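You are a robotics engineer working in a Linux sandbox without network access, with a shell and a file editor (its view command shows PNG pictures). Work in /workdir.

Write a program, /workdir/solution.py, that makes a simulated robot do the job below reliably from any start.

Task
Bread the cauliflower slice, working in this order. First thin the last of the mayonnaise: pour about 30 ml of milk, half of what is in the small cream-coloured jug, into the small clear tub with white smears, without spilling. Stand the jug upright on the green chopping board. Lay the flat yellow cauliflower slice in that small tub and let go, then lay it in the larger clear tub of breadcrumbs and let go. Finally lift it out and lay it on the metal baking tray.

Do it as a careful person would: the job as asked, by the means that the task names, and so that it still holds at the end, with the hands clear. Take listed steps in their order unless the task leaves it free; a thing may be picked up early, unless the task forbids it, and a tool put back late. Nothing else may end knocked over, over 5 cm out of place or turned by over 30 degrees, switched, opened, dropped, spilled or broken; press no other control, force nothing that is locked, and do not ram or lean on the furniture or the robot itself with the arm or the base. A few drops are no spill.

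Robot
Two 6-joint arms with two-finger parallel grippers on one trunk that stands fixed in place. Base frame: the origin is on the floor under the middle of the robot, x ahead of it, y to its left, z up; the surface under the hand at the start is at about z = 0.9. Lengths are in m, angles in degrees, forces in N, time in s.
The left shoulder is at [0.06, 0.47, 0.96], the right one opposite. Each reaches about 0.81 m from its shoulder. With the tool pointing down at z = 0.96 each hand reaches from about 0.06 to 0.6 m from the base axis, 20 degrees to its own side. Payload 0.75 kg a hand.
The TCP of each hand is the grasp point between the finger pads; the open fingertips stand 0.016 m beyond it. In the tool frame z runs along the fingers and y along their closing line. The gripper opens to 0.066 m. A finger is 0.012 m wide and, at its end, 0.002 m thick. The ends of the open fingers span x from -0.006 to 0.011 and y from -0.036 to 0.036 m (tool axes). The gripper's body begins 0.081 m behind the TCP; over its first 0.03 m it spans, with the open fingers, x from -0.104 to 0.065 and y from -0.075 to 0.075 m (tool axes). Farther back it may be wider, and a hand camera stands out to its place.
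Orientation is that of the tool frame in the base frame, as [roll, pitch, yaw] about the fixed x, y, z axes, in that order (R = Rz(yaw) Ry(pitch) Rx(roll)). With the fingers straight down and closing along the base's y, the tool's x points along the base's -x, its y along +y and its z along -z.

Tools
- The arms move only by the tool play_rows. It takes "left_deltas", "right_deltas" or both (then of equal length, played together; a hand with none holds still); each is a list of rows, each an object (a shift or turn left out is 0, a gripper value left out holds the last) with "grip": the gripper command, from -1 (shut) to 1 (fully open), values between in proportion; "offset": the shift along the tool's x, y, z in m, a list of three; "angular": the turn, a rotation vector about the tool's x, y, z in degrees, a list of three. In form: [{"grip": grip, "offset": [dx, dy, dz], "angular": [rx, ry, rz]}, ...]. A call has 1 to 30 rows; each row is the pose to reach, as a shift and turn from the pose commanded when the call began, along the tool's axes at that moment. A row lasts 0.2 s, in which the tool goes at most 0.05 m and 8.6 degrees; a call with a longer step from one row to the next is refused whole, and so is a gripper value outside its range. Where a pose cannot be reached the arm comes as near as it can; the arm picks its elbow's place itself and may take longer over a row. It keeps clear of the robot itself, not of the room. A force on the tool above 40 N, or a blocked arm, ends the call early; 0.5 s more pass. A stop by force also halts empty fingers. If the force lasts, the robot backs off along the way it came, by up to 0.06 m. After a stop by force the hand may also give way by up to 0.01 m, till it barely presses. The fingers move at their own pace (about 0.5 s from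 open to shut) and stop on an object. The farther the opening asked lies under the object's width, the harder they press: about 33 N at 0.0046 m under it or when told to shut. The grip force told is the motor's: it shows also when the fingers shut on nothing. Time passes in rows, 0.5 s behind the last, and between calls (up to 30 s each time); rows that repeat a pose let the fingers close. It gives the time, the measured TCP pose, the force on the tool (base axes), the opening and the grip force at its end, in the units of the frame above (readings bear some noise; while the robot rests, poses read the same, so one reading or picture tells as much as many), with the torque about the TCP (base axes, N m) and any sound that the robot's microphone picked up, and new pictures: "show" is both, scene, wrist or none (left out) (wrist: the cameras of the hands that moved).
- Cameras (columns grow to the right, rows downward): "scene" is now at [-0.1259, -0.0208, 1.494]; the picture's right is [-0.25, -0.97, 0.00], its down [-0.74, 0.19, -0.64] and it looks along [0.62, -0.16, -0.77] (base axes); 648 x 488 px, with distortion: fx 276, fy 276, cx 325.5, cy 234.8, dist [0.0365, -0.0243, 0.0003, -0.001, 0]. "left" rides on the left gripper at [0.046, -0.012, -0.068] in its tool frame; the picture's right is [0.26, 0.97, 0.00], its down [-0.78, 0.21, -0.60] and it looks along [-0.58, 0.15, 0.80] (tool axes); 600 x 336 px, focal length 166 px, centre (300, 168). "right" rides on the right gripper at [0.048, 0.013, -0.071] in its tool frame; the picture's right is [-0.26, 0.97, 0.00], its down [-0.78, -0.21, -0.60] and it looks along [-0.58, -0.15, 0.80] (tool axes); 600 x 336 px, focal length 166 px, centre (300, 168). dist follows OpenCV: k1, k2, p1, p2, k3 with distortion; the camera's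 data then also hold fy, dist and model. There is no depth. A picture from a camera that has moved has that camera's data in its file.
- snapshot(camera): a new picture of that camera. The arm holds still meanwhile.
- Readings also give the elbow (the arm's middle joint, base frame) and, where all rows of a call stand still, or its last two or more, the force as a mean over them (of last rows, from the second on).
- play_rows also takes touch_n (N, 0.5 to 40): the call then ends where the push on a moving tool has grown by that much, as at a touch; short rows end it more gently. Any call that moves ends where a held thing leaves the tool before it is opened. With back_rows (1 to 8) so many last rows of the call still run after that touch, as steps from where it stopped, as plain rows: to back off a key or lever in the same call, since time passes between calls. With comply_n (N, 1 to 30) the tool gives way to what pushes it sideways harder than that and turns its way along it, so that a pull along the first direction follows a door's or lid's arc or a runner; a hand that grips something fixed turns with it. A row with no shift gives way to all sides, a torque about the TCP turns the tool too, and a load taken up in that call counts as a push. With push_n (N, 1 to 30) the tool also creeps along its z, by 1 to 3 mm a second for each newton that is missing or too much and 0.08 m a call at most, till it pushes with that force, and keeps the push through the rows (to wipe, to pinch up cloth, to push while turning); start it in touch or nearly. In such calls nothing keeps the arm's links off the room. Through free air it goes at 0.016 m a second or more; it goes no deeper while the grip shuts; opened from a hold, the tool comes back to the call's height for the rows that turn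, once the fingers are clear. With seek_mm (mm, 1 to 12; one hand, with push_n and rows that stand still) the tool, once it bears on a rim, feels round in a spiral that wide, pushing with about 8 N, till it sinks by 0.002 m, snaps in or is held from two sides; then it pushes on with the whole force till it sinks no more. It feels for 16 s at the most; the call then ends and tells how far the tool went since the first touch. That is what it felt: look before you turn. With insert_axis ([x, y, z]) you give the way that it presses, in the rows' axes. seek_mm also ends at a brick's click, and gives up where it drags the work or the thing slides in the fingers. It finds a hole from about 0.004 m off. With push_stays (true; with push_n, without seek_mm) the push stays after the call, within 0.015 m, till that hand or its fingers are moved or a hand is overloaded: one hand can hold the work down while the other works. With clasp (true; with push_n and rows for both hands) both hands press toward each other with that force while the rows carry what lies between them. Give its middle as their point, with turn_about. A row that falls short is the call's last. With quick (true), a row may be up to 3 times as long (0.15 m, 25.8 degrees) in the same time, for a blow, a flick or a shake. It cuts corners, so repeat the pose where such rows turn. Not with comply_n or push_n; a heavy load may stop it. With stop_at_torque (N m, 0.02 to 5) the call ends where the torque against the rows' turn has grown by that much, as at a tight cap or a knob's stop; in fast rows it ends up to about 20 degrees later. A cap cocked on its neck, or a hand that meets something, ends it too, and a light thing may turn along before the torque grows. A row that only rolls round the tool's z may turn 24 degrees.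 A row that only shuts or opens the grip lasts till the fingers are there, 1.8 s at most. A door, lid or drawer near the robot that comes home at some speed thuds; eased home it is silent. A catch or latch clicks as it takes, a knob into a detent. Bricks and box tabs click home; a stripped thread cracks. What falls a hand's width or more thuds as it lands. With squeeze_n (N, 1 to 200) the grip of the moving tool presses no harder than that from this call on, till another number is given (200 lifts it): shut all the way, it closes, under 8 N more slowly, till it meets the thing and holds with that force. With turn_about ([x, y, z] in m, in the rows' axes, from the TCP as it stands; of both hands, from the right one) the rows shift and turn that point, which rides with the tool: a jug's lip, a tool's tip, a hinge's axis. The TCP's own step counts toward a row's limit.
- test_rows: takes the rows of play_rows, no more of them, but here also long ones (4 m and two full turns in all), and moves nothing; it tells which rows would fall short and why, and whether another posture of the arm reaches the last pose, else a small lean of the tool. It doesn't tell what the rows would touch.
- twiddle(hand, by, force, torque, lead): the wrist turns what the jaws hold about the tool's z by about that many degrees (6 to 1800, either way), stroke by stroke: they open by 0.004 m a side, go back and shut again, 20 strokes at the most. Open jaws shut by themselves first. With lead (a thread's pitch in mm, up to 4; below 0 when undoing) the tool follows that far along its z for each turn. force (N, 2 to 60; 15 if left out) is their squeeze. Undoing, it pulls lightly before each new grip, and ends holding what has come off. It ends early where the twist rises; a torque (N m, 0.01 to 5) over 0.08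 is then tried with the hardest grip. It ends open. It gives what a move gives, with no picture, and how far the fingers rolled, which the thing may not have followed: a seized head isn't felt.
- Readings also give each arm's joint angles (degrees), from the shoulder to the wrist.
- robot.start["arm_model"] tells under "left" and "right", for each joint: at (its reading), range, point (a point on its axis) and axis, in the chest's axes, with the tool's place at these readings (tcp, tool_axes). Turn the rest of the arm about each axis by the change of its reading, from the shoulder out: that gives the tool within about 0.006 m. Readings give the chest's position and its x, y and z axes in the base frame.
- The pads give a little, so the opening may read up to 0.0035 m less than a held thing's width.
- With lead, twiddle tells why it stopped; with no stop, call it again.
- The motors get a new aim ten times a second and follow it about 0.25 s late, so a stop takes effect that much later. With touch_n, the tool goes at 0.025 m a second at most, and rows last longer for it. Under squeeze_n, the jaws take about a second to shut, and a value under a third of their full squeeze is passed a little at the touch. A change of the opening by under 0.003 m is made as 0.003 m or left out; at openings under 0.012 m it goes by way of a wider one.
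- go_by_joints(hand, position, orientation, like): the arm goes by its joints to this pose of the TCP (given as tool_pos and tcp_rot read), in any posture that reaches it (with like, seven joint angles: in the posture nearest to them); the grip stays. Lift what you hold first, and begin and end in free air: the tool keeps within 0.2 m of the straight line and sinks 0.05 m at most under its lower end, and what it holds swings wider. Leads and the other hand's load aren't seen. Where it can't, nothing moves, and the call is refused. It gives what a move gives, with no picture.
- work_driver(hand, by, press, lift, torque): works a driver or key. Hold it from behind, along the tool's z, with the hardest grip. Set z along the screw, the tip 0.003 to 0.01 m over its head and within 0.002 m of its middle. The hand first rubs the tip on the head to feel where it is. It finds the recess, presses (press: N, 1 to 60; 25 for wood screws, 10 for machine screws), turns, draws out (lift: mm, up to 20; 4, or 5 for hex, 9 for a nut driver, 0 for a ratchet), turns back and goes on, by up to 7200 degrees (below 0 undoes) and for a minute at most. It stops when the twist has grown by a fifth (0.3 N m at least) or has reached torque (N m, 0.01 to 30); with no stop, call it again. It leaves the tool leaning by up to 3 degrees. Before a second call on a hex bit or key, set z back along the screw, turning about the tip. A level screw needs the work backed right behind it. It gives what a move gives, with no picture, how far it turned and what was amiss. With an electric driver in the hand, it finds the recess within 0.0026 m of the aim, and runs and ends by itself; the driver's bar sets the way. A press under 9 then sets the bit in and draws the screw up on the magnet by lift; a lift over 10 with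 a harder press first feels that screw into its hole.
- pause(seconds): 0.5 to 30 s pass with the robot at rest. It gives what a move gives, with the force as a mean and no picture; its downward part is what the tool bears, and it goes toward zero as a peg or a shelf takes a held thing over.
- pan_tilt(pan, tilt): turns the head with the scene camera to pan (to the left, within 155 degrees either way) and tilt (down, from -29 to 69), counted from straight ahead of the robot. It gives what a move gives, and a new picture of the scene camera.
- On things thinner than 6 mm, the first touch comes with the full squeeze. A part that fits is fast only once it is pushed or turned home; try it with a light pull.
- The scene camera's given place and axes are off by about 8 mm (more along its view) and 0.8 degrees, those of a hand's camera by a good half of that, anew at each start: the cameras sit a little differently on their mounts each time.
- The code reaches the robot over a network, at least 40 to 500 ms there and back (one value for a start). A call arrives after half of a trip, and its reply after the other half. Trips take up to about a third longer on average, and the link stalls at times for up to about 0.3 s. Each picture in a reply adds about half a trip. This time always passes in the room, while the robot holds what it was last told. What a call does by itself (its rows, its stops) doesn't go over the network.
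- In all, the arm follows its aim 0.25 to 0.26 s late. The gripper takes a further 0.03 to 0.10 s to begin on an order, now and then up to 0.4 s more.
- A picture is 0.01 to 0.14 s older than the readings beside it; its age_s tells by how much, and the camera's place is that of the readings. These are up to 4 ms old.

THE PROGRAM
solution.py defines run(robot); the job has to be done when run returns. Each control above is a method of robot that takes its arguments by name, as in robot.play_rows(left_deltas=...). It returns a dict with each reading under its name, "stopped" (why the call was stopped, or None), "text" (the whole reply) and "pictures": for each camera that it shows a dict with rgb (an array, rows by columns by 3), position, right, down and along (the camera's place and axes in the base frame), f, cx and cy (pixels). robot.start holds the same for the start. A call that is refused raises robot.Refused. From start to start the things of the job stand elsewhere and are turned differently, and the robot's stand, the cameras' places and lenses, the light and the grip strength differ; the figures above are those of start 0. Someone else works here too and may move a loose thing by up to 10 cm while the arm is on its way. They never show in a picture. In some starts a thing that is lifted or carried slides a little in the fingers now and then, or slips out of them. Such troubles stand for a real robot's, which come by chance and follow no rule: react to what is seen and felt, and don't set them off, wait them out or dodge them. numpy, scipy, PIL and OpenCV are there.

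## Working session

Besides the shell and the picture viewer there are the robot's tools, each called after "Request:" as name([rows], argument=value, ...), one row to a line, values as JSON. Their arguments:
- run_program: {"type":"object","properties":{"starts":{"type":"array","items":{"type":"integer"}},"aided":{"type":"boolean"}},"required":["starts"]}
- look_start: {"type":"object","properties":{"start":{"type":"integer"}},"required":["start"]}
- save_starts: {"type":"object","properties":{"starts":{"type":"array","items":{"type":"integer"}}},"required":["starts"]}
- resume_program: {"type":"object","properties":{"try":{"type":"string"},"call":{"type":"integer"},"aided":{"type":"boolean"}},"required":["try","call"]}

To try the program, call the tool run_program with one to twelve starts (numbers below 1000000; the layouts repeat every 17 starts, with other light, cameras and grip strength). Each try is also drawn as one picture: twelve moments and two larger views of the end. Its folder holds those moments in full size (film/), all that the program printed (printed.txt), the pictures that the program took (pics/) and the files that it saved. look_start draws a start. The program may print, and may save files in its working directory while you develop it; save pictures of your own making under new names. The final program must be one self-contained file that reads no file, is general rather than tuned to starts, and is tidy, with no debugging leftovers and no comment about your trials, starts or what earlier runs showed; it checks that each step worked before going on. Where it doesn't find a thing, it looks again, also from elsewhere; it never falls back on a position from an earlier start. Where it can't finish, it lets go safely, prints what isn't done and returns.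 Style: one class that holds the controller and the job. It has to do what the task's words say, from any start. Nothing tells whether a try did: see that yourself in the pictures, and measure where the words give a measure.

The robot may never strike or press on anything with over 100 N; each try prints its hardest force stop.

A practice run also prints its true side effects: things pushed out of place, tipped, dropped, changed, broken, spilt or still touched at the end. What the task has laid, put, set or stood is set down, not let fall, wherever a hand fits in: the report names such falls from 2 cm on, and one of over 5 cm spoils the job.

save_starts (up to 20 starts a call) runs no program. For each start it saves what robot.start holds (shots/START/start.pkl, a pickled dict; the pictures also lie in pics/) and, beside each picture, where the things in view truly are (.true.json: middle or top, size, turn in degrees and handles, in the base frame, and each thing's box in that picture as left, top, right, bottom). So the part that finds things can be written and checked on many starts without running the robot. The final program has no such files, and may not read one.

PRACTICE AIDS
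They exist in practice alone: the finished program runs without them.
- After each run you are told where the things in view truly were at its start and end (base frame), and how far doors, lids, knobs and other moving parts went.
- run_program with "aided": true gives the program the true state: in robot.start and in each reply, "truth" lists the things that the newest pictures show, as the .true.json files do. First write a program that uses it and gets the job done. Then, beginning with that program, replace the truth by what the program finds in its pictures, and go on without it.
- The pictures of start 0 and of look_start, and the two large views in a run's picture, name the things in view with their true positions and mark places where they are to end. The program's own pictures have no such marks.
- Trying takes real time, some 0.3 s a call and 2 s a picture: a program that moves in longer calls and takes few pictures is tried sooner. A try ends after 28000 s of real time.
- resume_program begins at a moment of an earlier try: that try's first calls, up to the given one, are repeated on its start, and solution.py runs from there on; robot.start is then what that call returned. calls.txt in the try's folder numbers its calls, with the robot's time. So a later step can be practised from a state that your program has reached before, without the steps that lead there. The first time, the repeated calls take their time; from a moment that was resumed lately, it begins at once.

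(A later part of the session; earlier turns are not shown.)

```bash
cd /workdir && ls && wc -l p*.py x*.py && cat mk.sh
```

```text
ba.py
cams3.pkl
crop.py
devbase.py
e2.py
e3.py
finfit.py
jugfit.py
kin.py
lay.py
mk.sh
mont.py
offs.py
p0.py
p1.py
p2.py
pics
reg.py
reg3.pkl
reg3.py
runs
shapes.py
shots
solution.py
start0
t1.py
t2.py
t3.py
t4.py
t5.py
t6.py
t7.py
t8.py
tr.py
v
vis.py
x0.py
x1.py
x2.py
x3.py
x4.py
x5.py
x6.py
x7.py
  331 p0.py
  258 p1.py
   45 p2.py
   20 x0.py
   34 x1.py
   16 x2.py
   18 x3.py
   18 x4.py
   30 x5.py
   36 x6.py
   13 x7.py
  819 total
#!/bin/bash
cat p0.py p1.py p2.py "$@" > solution.py
```

```bash
cd /workdir && cat p0.py
```

```text
"""Bread a cauliflower slice: thin the mayonnaise with milk, then dip, crumb and tray the slice."""
from types import SimpleNamespace as Record

import cv2
import numpy as np
from scipy.interpolate import CubicSpline
from scipy.ndimage import gaussian_filter1d, map_coordinates, maximum_filter1d
from scipy.optimize import least_squares
from scipy.spatial.transform import Rotation

COUNTER = 0.9
UP = np.array([0.0, 0.0, 1.0])
OPEN = 0.066
JOINTS = [0, 1, 3, 4, 5, 6]


# ---------------------------------------------------------------- geometry

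def unit(v):
    v = np.asarray(v, float)
    return v / np.maximum(np.linalg.norm(v, axis=-1, keepdims=True), 1e-12)


def turn(vector):
    """Rotation matrix of a rotation vector in radians."""
    return cv2.Rodrigues(np.asarray(vector, float))[0]


def turn_vector(matrix):
    return Rotation.from_matrix(matrix).as_rotvec()


def yawed(degrees):
    return turn(np.radians(degrees) * UP)


def wrap(degrees, period=360.0):
    return (degrees + period / 2) % period - period / 2


def heading(v):
    return float(np.degrees(np.arctan2(v[1], v[0])))


def tool_axes(azimuth, pitch):
    """Tool frame that points toward `azimuth`, `pitch` below the level, and closes level."""
    return yawed(azimuth) @ turn([0, np.radians(90 + pitch), 0])


def forward(arm, q):
    """TCP, tool axes, and each joint's axis and point, at the joint angles q."""
    R, t = np.eye(3), np.zeros(3)
    axes, points = np.empty((6, 3)), np.empty((6, 3))
    for i in range(6):
        axes[i], points[i] = R @ arm.axes[i], R @ arm.points[i] + t
        R = R @ turn(arm.axes[i] * np.radians(q[i] - arm.zero[i]))
        t = points[i] - R @ arm.points[i]
    return R @ arm.tcp + t, R @ arm.frame, axes, points


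def inverse(arm, p, R, q):
    """Joint angles near q that give the pose, and how far off it they stay."""
    q = np.array(q, float)
    for _ in range(40):
        tcp, frame, axes, points = forward(arm, q)
        error = np.r_[p - tcp, 0.2 * turn_vector(R @ frame.T)]
        if np.linalg.norm(error) < 3e-5:
            break
        J = np.r_[np.cross(axes, tcp - points).T, 0.2 * axes.T]
        step = np.degrees(np.linalg.solve(J.T @ J + 1e-5 * np.eye(6), J.T @ error))
        q = np.clip(q + step * min(1, 20 / np.abs(step).max()), *arm.limits.T)
    return q, np.linalg.norm(error)


# ---------------------------------------------------------------- cameras

def camera(picture):
    axes = np.array([picture["right"], picture["down"], picture["along"]], float).T
    return Record(rgb=np.asarray(picture["rgb"]), p=np.array(picture["position"], float),
                  R=Rotation.from_matrix(axes).as_matrix(),
                  f=np.array([picture["f"], picture.get("fy", picture["f"])], float),
                  c=np.array([picture["cx"], picture["cy"]], float) - 0.5,
                  dist=np.array(picture.get("dist", np.zeros(5)), float))


def placed(cam, p, R):
    return Record(**{**vars(cam), "p": p, "R": R})


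def nudged(cam, change):
    """The camera shifted and turned a little along its own axes."""
    return placed(cam, cam.p + cam.R @ change[:3], cam.R @ turn(change[3:6]))


def project(cam, points):
    local = (np.asarray(points, float) - cam.p) @ cam.R
    depth = np.maximum(local[..., 2], 1e-3)
    x, y = local[..., 0] / depth, local[..., 1] / depth
    if cam.dist.any():
        k1, k2, p1, p2, k3 = cam.dist
        r = np.minimum(x * x + y * y, 2.5)
        gain = 1 + r * (k1 + r * (k2 + r * k3))
        x, y = (x * gain + 2 * p1 * x * y + p2 * (r + 2 * x * x),
                y * gain + 2 * p2 * x * y + p1 * (r + 2 * y * y))
    return np.stack([x, y], -1) * cam.f + cam.c


def on_level(cam, pixels, z):
    """Where the pixels' rays meet the level plane at height z."""
    flat = (np.asarray(pixels, float) - cam.c) / cam.f
    if cam.dist.any():
        flat = cv2.undistortPoints(flat.reshape(-1, 1, 2), np.eye(3), cam.dist).reshape(flat.shape)
    rays = np.concatenate([flat, np.ones(flat.shape[:-1] + (1,))], -1) @ cam.R.T
    return cam.p + rays * ((z - cam.p[2]) / rays[..., 2:])


def in_view(cam, pixels, margin=2):
    size = np.array(cam.rgb.shape[1::-1])
    return np.all((pixels > margin) & (pixels < size - 1 - margin), axis=-1)


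def sample(image, pixels):
    return map_coordinates(image, [pixels[..., 1], pixels[..., 0]], order=1, mode="nearest")


def plan_view(cam, low, high, z, step):
    """The picture redrawn on a level grid (rows along x), what of it is seen, and the grid."""
    x, y = np.meshgrid(np.arange(low[0], high[0], step), np.arange(low[1], high[1], step),
                       indexing="ij")
    grid = np.stack([x, y, np.full_like(x, z)], -1)
    pixels = project(cam, grid).astype(np.float32)
    rgb = cv2.remap(cam.rgb, pixels[..., 0], pixels[..., 1], cv2.INTER_LINEAR)
    return rgb.astype(np.float32), in_view(cam, pixels, 1), grid


def blur(image, sigma):
    return cv2.GaussianBlur(np.asarray(image, np.float32), (0, 0), sigma)


def grain(cam, low, high, step):
    """The counter's speckle in plan view, evened out in contrast."""
    rgb, seen, grid = plan_view(cam, low, high, COUNTER, step)
    light = np.log(rgb.mean(2) + 10)
    speckle = blur(light, 0.0016 / step) - blur(light, 0.005 / step)
    speckle /= np.sqrt(blur(speckle ** 2, 0.008 / step) + 0.012 ** 2)
    smooth = blur(rgb, 0.003 / step)
    seen &= (smooth.mean(2) > 45) & (np.ptp(smooth, axis=2) < 0.28 * smooth.max(2))
    seen &= np.linalg.norm(grid - cam.p, axis=-1) < 3 * (cam.p[2] - COUNTER)
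    return (speckle * seen).astype(np.float32), seen, grid


def match_counter(cam, scene, reach):
    """Pixels of the hand's and of the scene camera that show the same spots of the counter."""
    step, half = 0.0015, 14
    radius = int(reach / step)
    size = 1.6 * (cam.p[2] - COUNTER) + reach + 0.03
    ours, seen, grid = grain(cam, cam.p - size, cam.p + size, step)
    theirs = grain(scene, cam.p - size, cam.p + size, step)[0]
    whole = cv2.blur(seen.astype(np.float32), (2 * half + 1,) * 2) > 0.85
    edge, pairs = half + radius, []
    for i in range(edge, len(ours) - edge, 14):
        for j in range(edge, ours.shape[1] - edge, 14):
            if not whole[i, j]:
                continue
            fit = cv2.matchTemplate(theirs[i - edge:i + edge + 1, j - edge:j + edge + 1],
                                    ours[i - half:i + half + 1, j - half:j + half + 1], cv2.TM_CCORR)
            a, b = np.unravel_index(fit.argmax(), fit.shape)
            if fit[a, b] > 0.33 * (2 * half + 1) ** 2 and 0 < min(a, b) and max(a, b) < 2 * radius:
                shift = np.array([a + summit(fit[a - 1:a + 2, b]), b + summit(fit[a, b - 1:b + 2]), radius])
                pairs.append([grid[i, j], grid[i, j] + (shift - radius) * step])
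    if len(pairs) < 12:
        return None
    pairs = np.array(pairs)
    agree = cv2.findHomography(pairs[:, 0, :2] * 1000, pairs[:, 1, :2] * 1000, cv2.RANSAC, 1.2)[1]
    if agree is None or agree.sum() < 12:
        return None
    pairs = pairs[agree.ravel() > 0]
    pairs = pairs[::len(pairs) // 80 + 1]
    return project(cam, pairs[:, 0]), project(scene, pairs[:, 1])


def summit(three):
    """Offset of a parabola's top from the middle of three values."""
    return 0.5 * (three[0] - three[2]) / min(three[0] - 2 * three[1] + three[2], -1e-9)


def outward(cam, points, normals):
    """Pixels of outline points, and the directions in the picture across the outline."""
    local = (points - cam.p) @ cam.R
    across = normals @ cam.R
    across = across - local * ((across * local).sum(-1) / (local * local).sum(-1))[..., None]
    return project(cam, points), unit(across[..., :2])


def find_edges(image, pixels, across, reach):
    """The steepest fall of the image near each pixel along `across`: its place and height."""
    offsets = np.arange(-reach - 0.75, reach + 0.76, 0.25)
    values = sample(image, pixels[:, None] + offsets[:, None] * across[:, None])
    fall = values[:, :-6] - values[:, 6:]
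    best = (fall * (1 - 0.3 * (offsets[3:-3] / reach) ** 2)).argmax(1)
    return pixels + offsets[best + 3, None] * across, fall[np.arange(len(best)), best]


# ---------------------------------------------------------------- shapes

FINGER = np.array([[-0.0023, 0, 0.016], [0.0073, 0, 0.016], [0.0073, 0.003, 0.016], [0.0145, 0.0165, -0.018],
                   [0.018, 0.034, -0.036], [0.02, 0.04, -0.05], [-0.027, 0.04, -0.066], [-0.027, 0.006, -0.05]])


def finger_outline(opening):
    """Points of both fingertips' outline as the hand's camera sees it, with inward normals."""
    points, normals = [], []
    for side in (1, -1):
        y = side * opening / 2
        edges = [([-0.0034, y + side * 0.0003, 0.013], [-0.0184, y + side * 0.0044, -0.029], 12),
                 ([-0.0007, y, 0.016], [0.0057, y, 0.016], 5),
                 ([0.0077, y + side * 0.0037, 0.014], [0.0124, y + side * 0.0126, -0.008], 10)]
        for start, end, count in edges:
            inward = np.cross(np.subtract(end, start), np.subtract(start, [0.05, 0.013, -0.071]))
            inward *= np.sign(inward @ (np.array([0.001, y + side * 0.002, 0.006]) - start))
            points.append(np.linspace(start, end, count))
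            normals.append(np.tile(unit(inward), (count, 1)))
    return np.vstack(points), np.vstack(normals)


JUG_HEIGHTS = np.array([0, 0.008, 0.02, 0.028, 0.035, 0.042, 0.05, 0.062, 0.072, 0.082, 0.091, 0.1])
JUG_RADII = np.array([272, 304, 341, 364, 376, 373, 356, 328, 305, 294, 300, 308]) * 1e-4
JUG_LIP = np.array([-0.0385, 0, 0.1])
HANDLE = np.array([[0.0353, 0.0826], [0.0466, 0.0868], [0.0624, 0.0824], [0.0712, 0.0704],
                   [0.0705, 0.0567], [0.059, 0.0393], [0.0438, 0.0295]])
HANDLE_BAR = np.array([0.0038, 0.0073])


def jug_radius(z, angle=0.0):
    """Outer radius of the jug at height z; the handle is at angle 0, the spout opposite."""
    spout = np.exp(-(wrap(np.degrees(angle) + 180) / 20) ** 2) * np.clip((z - 0.076) / 0.024, 0, 1)
    return np.interp(z, JUG_HEIGHTS, JUG_RADII) + (-JUG_LIP[0] - JUG_RADII[-1]) * spout


def jug_outline(eye):
    """Points of the jug's outline as seen from `eye`, and their normals, all in the jug's frame."""
    def surface(z, a):
        return np.stack([jug_radius(z, a) * np.cos(a), jug_radius(z, a) * np.sin(a), z + 0 * a], -1)

    z = np.linspace(0.004, 0.096, 20)
    slope = (jug_radius(z + 0.004) - jug_radius(z - 0.004)) / 0.008
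    half = np.arccos(np.clip((jug_radius(z) + slope * (eye[2] - z)) / np.hypot(*eye[:2]), -1, 1))
    points, normals = [], []
    for a in np.arctan2(eye[1], eye[0]) + np.array([half, -half]):
        points.append(surface(z, a))
        normals.append(np.c_[np.cos(a), np.sin(a), -slope])
    a = np.linspace(0, 2 * np.pi, 32, endpoint=False)
    for level, side in ((0.0, -1), (0.1, 1)):
        ring = surface(level, a)
        normal = np.cross(surface(level, a + 0.05) - surface(level, a - 0.05), ring - eye)
        points.append(ring)
        normals.append(normal * np.sign((normal * (unit(ring * [1, 1, 0]) + side * UP)).sum(1))[:, None])
    curve = CubicSpline(np.linspace(0, 1, len(HANDLE)), np.insert(HANDLE, 1, 0, axis=1))
    share = np.linspace(0.03, 0.97, 22)
    middle, along = curve(share), unit(curve(share, 1))
    normal = unit(np.cross(along, middle - eye))
    bar = HANDLE_BAR[[0, 1, 0]]
    for side in (1, -1):
        points.append(middle + side * bar * unit(bar * normal))
        normals.append(side * normal)
    return np.vstack(points), unit(np.vstack(normals))


def against_body(eye, points):
    """Which points of the jug have its body before or behind them."""
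    line = points[:, None] + np.linspace(-0.1, 0.1, 51)[:, None] * unit(eye - points)[:, None]
    z = line[..., 2]
    return ((np.abs(z - 0.05) < 0.0495) & (np.linalg.norm(line[..., :2], axis=-1) < jug_radius(z) - 0.001)).any(1)


def edge_profiles(cam, pixels, across, offsets):
    """How much each pixel, shifted by the offsets along `across`, looks like a plain thing's edge."""
    image = cam.rgb.astype(np.float32)
    rows = pixels[:, None] + offsets[:, None] * across[:, None]
    values = sum(cv2.remap(image, (rows + t * across[:, None, ::-1] * [1, -1]).astype(np.float32), None,
                           cv2.INTER_LINEAR) for t in (-1.5, 0, 1.5)) / 3
    fall = -gaussian_filter1d(values, 2.5, axis=1, order=1, mode="nearest") * 10
    size = np.linalg.norm(fall, axis=2) * np.where(fall.sum(2) > 0, 1, 0.6)
    return size / (maximum_filter1d(size, 13, axis=1) + 0.08 * (values.mean(2) + 30))


def fit_jug(cams, pose_of, guess, spread, reaches=(10, 5, 3)):
    """Fit the parameters of pose_of to the jug's outline; gives them and how well it fits (0 to 1)."""
    def outline(cam, x):
        p, R = pose_of(x)
        points, normals = jug_outline((cam.p - p) @ R)
        return outward(cam, points @ R.T + p, normals @ R.T) + (points,)

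    x, random = np.array(guess, float), np.random.default_rng(0)
    for reach in reaches:
        offsets = np.arange(-reach, reach + 0.1, 0.25)
        profiles, slopes = [], []
        for cam in cams:
            pixels, across, points = outline(cam, x)
            p, R = pose_of(x)
            clear = in_view(cam, pixels, 3) & (sample(cam.free, pixels) > 0.5)
            clear &= ~against_body((cam.p - p) @ R, points)
            moved = [((outline(cam, x + 0.01 * d)[0] - pixels) * across).sum(1) * 100 for d in np.diag(spread)]
            slopes.append(np.array(moved).T[clear])
            profiles.append(edge_profiles(cam, pixels, across, offsets)[clear])
        profiles, slopes = np.vstack(profiles), np.vstack(slopes)
        if len(slopes) < 20:
            return x, 0.0
        soft = gaussian_filter1d(profiles, 0.4 * reach, axis=1)
        soft[:, [0, -1]] = soft.mean()

        def score(shifts, table=soft, caution=0.25):
            columns = np.clip(np.round((shifts @ slopes.T + reach) * 4).astype(int), 0, len(offsets) - 1)
            return (table[np.arange(len(slopes)), columns].sum(-1)
                    - caution * ((shifts + (x - guess) / spread) ** 2).sum(-1))

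        cover = np.linalg.inv(slopes.T @ slopes / len(slopes) / (0.3 * reach) ** 2 + np.eye(len(x)))
        shifts = random.multivariate_normal(0 * x, cover, 3000) * random.random((3000, 1)) * 1.5
        shifts = shifts[np.argsort(-score(shifts))[:24]]
        for size in np.geomspace(0.4, 0.03, 14):
            steps = random.multivariate_normal(0 * x, cover, (24, 20)) * size * (np.arange(20) > 0)[:, None]
            shifts += steps[np.arange(24), score(shifts[:, None] + steps).argmax(1)]
        best = shifts[score(shifts).argmax()]
        x = x + best * spread
    return x, score(best, profiles, 0) / len(slopes)


def standing(x, z=COUNTER):
    """Pose of an upright thing from x, y, yaw and, where given, an error of height."""
    return np.array([x[0], x[1], z + sum(x[3:])]), yawed(x[2])
```

```bash
cd /workdir && cat p1.py p2.py
```

```text
class Cook:
    """The controller and the job."""

    def __init__(self, robot):
        self.robot = robot
        self.now = robot.start
        self.arms = {hand: self.read_arm(hand) for hand in ("left", "right")}
        self.scene_error = np.zeros(6)
        self.map = None

    # ------------------------------------------------------------ the arms

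    def read_arm(self, hand):
        start = self.robot.start
        model, chest = start["arm_model"][hand], np.array(start["chest axes"]).T
        origin = np.array(start["chest position"])
        return Record(zero=np.array(model["at"])[JOINTS], limits=np.array(model["range"])[JOINTS],
                      axes=unit(np.array(model["axis"])[JOINTS] @ chest.T),
                      points=np.array(model["point"])[JOINTS] @ chest.T + origin,
                      tcp=chest @ model["tcp"] + origin,
                      frame=Rotation.from_matrix(chest @ np.array(model["tool_axes"]).T).as_matrix(),
                      error=np.zeros(18), aim=None, way=np.zeros(6), drag=np.zeros((2, 6)), views=[], fingers=[])

    def read_pose(self, hand):
        return (np.array(self.now[hand + "_tool_pos"]),
                Rotation.from_euler("xyz", self.now[hand + "_tcp_rot"], degrees=True).as_matrix())

    def joints(self, hand):
        """The joint angles as read, made finer by the reading of the tool's pose."""
        rough = np.array(self.now[hand + "_joint angles"])[JOINTS]
        return inverse(self.arms[hand], *self.read_pose(hand), rough)[0]

    def true_pose(self, hand, q=None, error=None):
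        """Where the tool truly is. The errors: joint offsets, arm's foot, fingers, camera."""
        arm = self.arms[hand]
        error = arm.error if error is None else error
        p, R = forward(arm, (self.joints(hand) if q is None else q) + error[:6])[:2]
        return p + error[6:9] + R @ error[9:12], R

    def solve(self, hand, p, R, q):
        """Joint readings near q at which the tool truly has this pose, or None."""
        arm = self.arms[hand]
        q, miss = inverse(arm, p - arm.error[6:9] - R @ arm.error[9:12], R, q + arm.error[:6])
        q = q - arm.error[:6]
        inside = np.all(np.abs(q - arm.limits.mean(1)) < np.ptp(arm.limits, axis=1) / 2 - 4)
        return q if miss < 3e-4 and inside and q[2] > 14 else None

    def trace(self, hand, poses, q, step=0.02, angle=4.0):
        """Joint path from q straight through the poses, or None where the arm can't follow."""
        path = []
        p, R = self.true_pose(hand, q)
        for goal, frame in poses:
            swing = turn_vector(frame @ R.T)
            count = int(max(np.linalg.norm(goal - p) / step, np.degrees(np.linalg.norm(swing)) / angle)) + 1
            for share in np.arange(1, count + 1) / count:
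                after = self.solve(hand, p + share * (goal - p), turn(share * swing) @ R, q)
                if after is None or np.abs(after - q).max() > 22:
                    return None
                q = after
                path.append(q)
            p, R = goal, frame

    def lag(self, hand, q, way):
        """How far friction and weight keep each joint from its aim when it has moved this way."""
        arm = self.arms[hand]
        points = forward(arm, q)[3]
        reach = np.linalg.norm((points[5] - points[1])[:2])
        return np.where(way < 0, arm.drag[0] + [0.1, 0.1 + 5 * reach, 1.0, 0, 0, 0],
                        arm.drag[1] + [-0.1, 1.8 * reach - 0.7, 0.05, 0, 0, 0])

    def play(self, hand, aims, **options):
        """Send aims of the joints as rows; tells whether they ran to their end."""
        arm = self.arms[hand]
        poses, last = [], arm.aim
        for aim in aims:
            (p0, R0), (p1, R1) = forward(arm, last)[:2], forward(arm, aim)[:2]
            parts = int(max(np.linalg.norm(p1 - p0) / 0.04,
                            np.degrees(np.linalg.norm(turn_vector(R1 @ R0.T))) / 7.5)) + 1
            poses += [last + (aim - last) * k / parts for k in range(1, parts + 1)]
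            last = aim
        for first in range(0, len(poses), 30):
            p0, R0 = forward(arm, arm.aim)[:2]
            rows = []
            for q in poses[first:first + 30]:
                p, R = forward(arm, q)[:2]
                rows.append({"offset": (R0.T @ (p - p0)).tolist(),
                             "angular": np.degrees(turn_vector(R0.T @ R)).tolist()})
            self.now = self.robot.play_rows(**{hand + "_deltas": rows}, **options)
            arm.aim = q
            if self.now["stopped"]:
                self.note("STOP", self.now["stopped"], self.now[hand + "_ft_force"])
                arm.aim = self.joints(hand)
                return False
        return True

    def follow(self, hand, path, free=True, **options):
        """Run along a joint path, each joint aimed ahead by its lag, which it learns in free air."""
        arm = self.arms[hand]
        last, aims, run = self.joints(hand), [], np.zeros(6)
        held = last - arm.aim
        for q in path:
            moving = np.abs(q - last) > 0.15
            way = np.where(moving, np.sign(q - last), arm.way)
            run = np.where(way == arm.way, run, 0) + moving * np.abs(q - last)
            arm.way, last = way, np.where(moving, q, last)
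            held = np.where(moving, self.lag(hand, q, way), held)
            held[3:] = 0
            aims.append(q - held)
        done = self.play(hand, aims, **options)
        if done and free:
            miss = np.clip(self.joints(hand) - path[-1], -0.8, 0.8)
            for j in (1, 2):
                arm.drag[int(arm.way[j] > 0), j] += 0.5 * miss[j] * (run[j] > 1.5)
        return done

    def move(self, hand, *poses, step=0.02, angle=4.0, within=None, **options):
        """Go straight through the poses. Friction alone can set off a stop: then go on slowly."""
        for _ in range(3):
            path = self.trace(hand, poses, self.joints(hand), step, angle)
            if path is None:
                raise RuntimeError("the arm can't reach a place that it needs")
            if self.follow(hand, path, **options):
                return self.settle(hand, *poses[-1], within) if within else None
            self.swing(hand, self.joints(hand))
            step, angle = step / 2, angle / 2
        raise RuntimeError("the arm is held up")

    def settle(self, hand, p, R, within):
        """Work the tool onto the pose against the joints' friction."""
        arm = self.arms[hand]
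        for _ in range(6):
            q = self.joints(hand)
            at, frame = self.true_pose(hand, q)
            off = np.linalg.norm(at - p)
            self.note("settle", np.round((at - p) * 1000, 1), np.round(np.degrees(turn_vector(frame @ R.T)), 1))
            goal = self.solve(hand, p, R, q)
            if off < within or goal is None:
                break
            way = np.where(np.abs(goal - q) > 0.06, np.sign(goal - q), 0)
            aim = np.where(way == arm.way, arm.aim + goal - q, goal - self.lag(hand, goal, way))
            aim = np.where(way == 0, arm.aim, aim)
            aim[[0, 3, 4, 5]] = goal[[0, 3, 4, 5]]
            arm.way = np.where(way == 0, arm.way, way)
            self.play(hand, [aim])
        return off

    def swing(self, hand, q):
        """Go through free air by the joints to the posture q."""
        arm = self.arms[hand]
        p, R = forward(arm, q)[:2]
        self.now = self.robot.go_by_joints(
            hand=hand, position=p.tolist(), like=np.insert(q, 2, 0).tolist(),
            orientation=Rotation.from_matrix(R).as_euler("xyz", degrees=True).tolist())
        arm.aim, arm.way = inverse(arm, p, R, self.joints(hand))[0], np.zeros(6)

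    def grip(self, hand, opening, rows=1, **options):
        row = {"grip": float(np.clip(2 * opening / OPEN - 1, -1, 1))}
        self.now = self.robot.play_rows(**{hand + "_deltas": [row] * rows}, **options)
        return self.now[hand + "_opening"]

    def park(self, hand):
        side = 1 if hand == "left" else -1
        q = self.solve(hand, np.array([0.29, side * 0.6, 1.18]), tool_axes(side * 30, 88),
                       np.array([-30, -20, 90, 0, 100, 0.0]))
        self.swing(hand, q)

    # ------------------------------------------------------------ cameras and calibration

    def scene(self):
        cam = nudged(camera(self.robot.snapshot(camera="scene")["pictures"]["scene"]), self.scene_error)
        cam.free = np.ones(cam.rgb.shape[:2], np.float32)
        return cam

    def look(self, hand, learn=True):
        """A picture of the hand's camera, in its true place. It also improves the calibration."""
        arm = self.arms[hand]
        cam = camera(self.robot.snapshot(camera=hand)["pictures"][hand])
        p, R = self.read_pose(hand)
        if not hasattr(arm, "mount"):
            arm.mount = placed(cam, R.T @ (cam.p - p), R.T @ cam.R)
        view = Record(cam=cam, q=self.joints(hand), opening=self.now[hand + "_opening"])
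        if learn:
            if len(arm.fingers) < 4 and view.opening > OPEN - 0.002:
                self.find_fingers(hand, view)
            for reach in ((0.06, 0.012, 0.005) if not arm.views else (0.02, 0.005)[len(arm.views) > 3:]):
                view.pairs = match_counter(self.hand_camera(hand, view), nudged(self.map, self.scene_error), reach)
                if view.pairs is None:
                    break
                self.calibrate(hand, arm.views + [view])
            else:
                arm.views.append(view)
        cam = self.hand_camera(hand, view)
        cam.free = self.beside_fingers(hand, view)
        return cam

    def hand_camera(self, hand, view, error=None):
        arm = self.arms[hand]
        error = arm.error if error is None else error
        p, R = self.true_pose(hand, view.q, error)
        mount = nudged(arm.mount, error[12:])
        return placed(view.cam, p + R @ mount.p, R @ mount.R)

    def beside_fingers(self, hand, view):
        """Mask of the picture's part that the fingers don't hide."""
        arm = self.arms[hand]
        mount = nudged(arm.mount, arm.error[12:])
        free = np.ones(view.cam.rgb.shape[:2], np.uint8)
        for side in (1, -1):
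            corners = FINGER.copy()
            corners[:, 1] = side * (corners[:, 1] + view.opening / 2)
            cv2.fillConvexPoly(free, cv2.convexHull(project(mount, corners).astype(np.int32)), 0)
        return cv2.erode(free, np.ones((7, 7), np.uint8)).astype(np.float32)

    def find_fingers(self, hand, view):
        """Measure the fingertips' outline: it tells how the camera sits on the hand."""
        arm = self.arms[hand]
        image = np.log(blur(view.cam.rgb.mean(2), 0.6) + 15)
        points, normals = finger_outline(view.opening)
        across = outward(arm.mount, points, normals)[1]
        steps = np.arange(-0.015, 0.0151, 0.001)
        shifts = np.stack(np.meshgrid(steps, steps, steps), -1).reshape(-1, 1, 3)
        pixels = project(arm.mount, points - shifts)
        contrast = sample(image, pixels - 2 * across) - sample(image, pixels + 2 * across)
        pixels = pixels[np.minimum(contrast, 0.5).mean(1).argmax()]
        edges, fall = find_edges(np.exp(image), pixels, across, 2.5)
        good = fall > 15
        if good.mean() > 0.6:
            arm.fingers.append((points[good], edges[good], across[good]))

    def calibrate(self, hand, views):
        """Find the errors of the arm and the cameras that make all their pictures agree."""
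        arm = self.arms[hand]
        spread = np.r_[[2.5] * 6, 0.003, 0.003, 0.002, [0.002] * 3, [0.004] * 3, [0.008] * 3,
                       [0.008] * 3, [0.014] * 3]
        prior = np.zeros(24)
        if hand == "left":
            prior[18:], spread[18:] = self.scene_error, 1e-6

        def misfit(x):
            scene, mount = nudged(self.map, x[18:]), nudged(arm.mount, x[12:18])
            parts = [(x - prior) / spread]
            for view in views[-12:]:
                gap = (on_level(self.hand_camera(hand, view, x[:18]), view.pairs[0], COUNTER)
                       - on_level(scene, view.pairs[1], COUNTER))
                parts.append(gap[:, :2].ravel() / 0.0015)
            for points, edges, across in arm.fingers:
                parts.append(((project(mount, points) - edges) * across).sum(1) / 0.6)
            return np.concatenate(parts)

        result = least_squares(misfit, np.r_[arm.error, self.scene_error], x_scale=spread,
                               loss="soft_l1", max_nfev=12)
        arm.error, self.scene_error = result.x[:18], result.x[18:]
        self.note("calib", len(views), len(views[-1].pairs[0]), len(arm.fingers), np.round(result.x[:6], 1), np.round(result.x[6:15] * 1000, 1), np.round(result.x[18:21] * 1000, 1), np.round(np.sqrt(np.mean(result.fun ** 2)), 2))

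    def note(self, *words):
        print(round(self.now["clock"], 1), *words)

    # ------------------------------------------------------------ the jug

    @staticmethod
    def handle_grip(jug, azimuth):
        """Tool pose with one finger through the handle's loop and the bar between the pads."""
        p, R = standing(jug)
        roll = turn([0, np.radians(-12), 0])
        frame = R @ roll @ tool_axes(azimuth, 25)
        return p + R @ ([0.047, 0, 0.0575] + roll @ [0.022, 0, 0]) + 0.003 * frame[:, 2], frame

    def holding(self, p, R):
        """The tool's pose that gives the held thing this pose."""
        frame = R @ self.held[1].T
        return p - frame @ self.held[0], frame

    def held_pose(self):
        p, R = self.true_pose("right")
        return p + R @ self.held[0], R @ self.held[1]

    def measure_held_jug(self, sag=0.0, spread=1.0):
        """Find how the jug lies in the fingers; tells how well its outline fits."""
        p, R = self.held_pose()
        bar = np.array([0.071, 0, 0.063])

        def pose_of(x):
            frame = R @ turn(np.radians(x[3:]))
            return p + R @ (bar + x[:3]) - frame @ bar, frame

        x, fit = fit_jug([self.look("right", False), self.scene()], pose_of, np.array([0, 0, 0, 0, -sag, 0]),
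                         spread * np.array([0.004, 0.004, 0.004, 5, 10, 6]), (16, 8, 4, 3))
        self.take(*pose_of(x))
        self.note("held", np.round(x[:3] * 1000, 1), np.round(x[3:], 1), round(fit, 2))
        return fit

    def take(self, p, R):
        at, frame = self.true_pose("right")
        self.held = frame.T @ (p - at), frame.T @ R

    def pouring(self, tub, yaw, tilt):
        """Tool pose with the jug tilted, its lip over the tub and its body just above the rim."""
        R = yawed(yaw) @ turn([0, -np.radians(tilt), 0])
        lowest = (np.c_[-JUG_RADII, 0 * JUG_RADII, JUG_HEIGHTS] @ R[2]).min()
        p = np.r_[tub[:2], 0] + yawed(yaw) @ [0.012, 0, 0] - R @ JUG_LIP
        return self.holding(np.r_[p[:2], COUNTER + 0.056 - lowest], R)
```

```bash
cd /workdir && cat x0.py x4.py x6.py x7.py lay.py
```

```text
import pickle
from PIL import Image
def dump(name,obj): pickle.dump(obj,open(name+'.pkl','wb'))
def drawn(cam,p,R,S=2,size=None):
    im=cv2.resize(cam.rgb,None,fx=S,fy=S,interpolation=cv2.INTER_CUBIC)
    e=(cam.p-p)@R; P=jug_outline(e)[0]; P=P[~against_body(e,P)]; U=project(cam,P@R.T+p)
    for u in U: cv2.circle(im,tuple(((u+0.5)*S).astype(int)),1,(255,0,0) if sample(cam.free,u[None])[0]>.5 else (0,255,0),-1)
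    if size:
        m=(U.min(0)+U.max(0))/2; im=cv2.getRectSubPix(im,(size,size),tuple(np.clip((m+.5)*S,0,im.shape[1::-1]).round()))
    return im
def overlay(name,cam,p,R,S=2,size=None): Image.fromarray(drawn(cam,p,R,S,size)).save(name+'.png')
def sheet(name,ims,cols):
    h=max(i.shape[0] for i in ims); w=max(i.shape[1] for i in ims); W=np.zeros((h*((len(ims)+cols-1)//cols),w*cols,3),np.uint8)
    for k,i in enumerate(ims): W[k//cols*h:k//cols*h+i.shape[0],k%cols*w:k%cols*w+i.shape[1]]=np.clip(i if i.ndim==3 else i[...,None],0,255)
    Image.fromarray(W).save(name+'.png')
def restore(robot,path):
    c=Cook.__new__(Cook); vars(c).update(pickle.load(open(path,'rb'))); c.robot=robot; c.now=robot.start; return c
def jt(r):
    return [(t['centre'],t['yaw'],t['tilt'],t['foot_top_z'],t['handles'],{k:v for k,v in t.items() if k not in('name','centre','yaw','tilt','foot_top_z','handles','size','box')}) for t in r.get('truth',[]) if t['name']=='milk jug']
np.set_printoptions(suppress=True,linewidth=200)
def run(robot):
    c=Cook(robot); h='right'
    T={t['name']:t for t in robot.start['truth'] if 'centre' in t}
    c.park('left'); c.park('right')
    c.now=robot.pan_tilt(pan=-12,tilt=47); c.map=camera(c.now['pictures']['scene'])
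    jug=np.r_[np.array(T['milk jug']['centre'][:2])-[0.02,0],0]
    c.move(h,(np.array([0.36,-0.4,1.1]),tool_axes(10,100)),step=0.035); c.look(h)
    c.move(h,(np.array([0.34,-0.12,1.08]),tool_axes(10,85)),step=0.035); v1=c.look(h)
    c.move(h,(np.array([0.34,-0.22,1.12]),tool_axes(75,85)),step=0.035); c.look(h)
    J=standing(jug)[0]
    p,R=J+[0.0,-0.12,0.2],tool_axes(80,55)
    c.swing(h,c.solve(h,p,R,np.array([25,30,70,-110,-56,90.]))); print(c.joints(h),c.now['text']); c.look(h)
    c.move(h,(J+[0.02,-0.09,0.14],tool_axes(80,55)),step=0.035); v2=c.look(h)
    jug,sh=fit_jug([v1,v2],standing,jug,np.array([0.02,0.02,30])); print('jug',jug,sh)
    J,RJ=standing(jug); R=RJ@tool_axes(85,25); G=J+RJ@[0.068,0.0,0.064]
    c.move(h,(G-0.06*R[:,2],R),within=0.002); v3=c.look(h)
    jug,sh=fit_jug([v2,v3],standing,jug,np.array([0.02,0.02,30])); print('jug',jug,sh)
    c.robot=None; dump('state',vars(c)); dump('jug',jug)
def run(robot):
    c=restore(robot,'/workdir/runs/010_start0/state.pkl'); h='right'; note=c.note
    def true():
        return jt(robot.snapshot(camera='scene'))[0]
    log=[]; pools=[]; jug=np.array([.5008,-.0427,0,-.002]); tub=np.array([.422,-.173]); yaw=-15; last=64
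    def pool(tag):
        c.grip(h,OPEN)
        G=c.true_pose(h); q=c.joints(h)
        c.move(h,(G[0]+0.12*UP,G[1]))
        for d,az,pitch in [((0.0,-0.01,1.04),88,75),((0.03,0.03,1.02),92,62)]:
            c.move(h,(np.r_[tub,0]+d,tool_axes(az,pitch))); pools.append((tag,c.look(h,False)))
        pools.append((tag,c.scene())); dump('pools',pools)
        c.move(h,(G[0]+0.12*UP,G[1]),G)
    c.note=lambda *w: None
    pool(0)
    for stop in (73,76,79,82,86,100):
        c.grip(h,0.032); G,R=c.handle_grip(jug,92)
        c.move(h,(G-0.075*R[:,2],R),step=0.01)
        jug,sh=fit_jug([c.look(h,False)],standing,jug,np.array([.005,.005,2,.003])); G,R=c.handle_grip(jug,92)
        c.move(h,(G-0.04*R[:,2],R),step=0.008,within=0.0015)
        c.move(h,(G,R),step=0.006,within=0.0015); c.grip(h,0,rows=4); c.take(*standing(jug))
        c.move(h,(G+0.07*UP,R),step=0.008); c.measure_held_jug(4)
        c.move(h,c.pouring(tub,yaw,0),*[c.pouring(tub,yaw,t) for t in range(10,56,15)],step=0.01,angle=3,within=0.004)
        c.note=note; c.measure_held_jug(0,0.5); c.note=lambda *w: None; print(true()[:3],np.degrees(np.arccos(c.held_pose()[1][2,2])))
        c.move(h,c.pouring(tub,yaw,last),angle=1)
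        for t in range(last+1,stop+1,1 if stop<90 else 2):
            c.move(h,c.pouring(tub,yaw,t),angle=0.3); r=robot.snapshot(camera='scene'); Rj=c.held_pose()[1]
            log.append((stop,t,c.now['clock'],np.degrees(np.arccos(Rj[2,2])),jt(r),nudged(camera(r['pictures']['scene']),c.scene_error))); print(stop,t,round(log[-1][2],1),round(log[-1][3],1),jt(r)[0][:3],c.now['right_opening'])
        for k in range(3):
            c.now=robot.pause(seconds=2); r=robot.snapshot(camera='scene'); log.append((stop,t,c.now['clock'],np.degrees(np.arccos(c.held_pose()[1][2,2])),jt(r),nudged(camera(r['pictures']['scene']),c.scene_error)))
        dump('log',log); last=stop-3
        c.move(h,*[c.pouring(tub,yaw,t) for t in (60,45,30,15,0)],step=0.012,angle=3)
        c.note=note; c.measure_held_jug(0,0.5); c.note=lambda *w: None
        jug=np.array([.5008,-.0427,0,-.002]); p,R=c.holding(*standing(jug))
        c.move(h,(p+0.06*UP,R),step=0.012); c.move(h,(p-0.002*UP,R),step=0.004); c.grip(h,0.032,rows=3); c.move(h,(p-0.075*R[:,2],R),step=0.006); print('down',true()[:3])
        pool(stop)
def run(robot):
    c=Cook(robot); h='right'; out={'truth':[]}
    c.park('left'); c.park('right')
    c.now=robot.pan_tilt(pan=-9,tilt=47); c.map=camera(c.now['pictures']['scene']); out['truth'].append(c.now['truth'])
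    raw=[]
    for p,az,pitch in [((0.38,-0.42,1.12),0,100),((0.36,-0.2,1.1),60,90),((0.34,0.0,1.1),20,85)]:
        c.swing(h,c.solve(h,np.array(p),tool_axes(az,pitch),c.joints(h))); c.look(h)
    c.swing(h,c.solve(h,np.array([0.46,-0.24,1.12]),tool_axes(80,60),np.array([25,30,70,-110,-56,90.]))); c.look(h)
    out['views']=[c.hand_camera(h,v) for v in c.arms[h].views]
    for v,w in zip(out['views'],c.arms[h].views): v.free=c.beside_fingers(h,w)
    out['scene']=nudged(c.map,c.scene_error); out['raw']=c.map
    r=robot.snapshot(camera='scene'); out['truth'].append(r['truth']); out['late']=nudged(camera(r['pictures']['scene']),c.scene_error)
    dump('data',out)
import json,numpy as np
NAMES={'milk jug':'jug','mayonnaise tub':'tub','narrow cauliflower slice':'slice','crumb tub':'crumbs','chopping board':'board'}
def layout(n):
    T=json.load(open(f'/workdir/shots/{n}/pics/000_scene.true.json'))['things']; d={}
    for t in T:
        if 'centre' in t and t['name'] in NAMES: d[NAMES[t['name']]]=np.r_[t['centre'][:2],t['yaw']]
        if t['name']=='tray': d['tray']=np.r_[t['top'][:2],t['yaw']]
    return d
if __name__=='__main__':
    for n in range(17):
        d=layout(n); print(n,' '.join(f"{k} {v[0]:.3f},{v[1]:.3f},{v[2]:.0f} |" for k,v in sorted(d.items())))
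```

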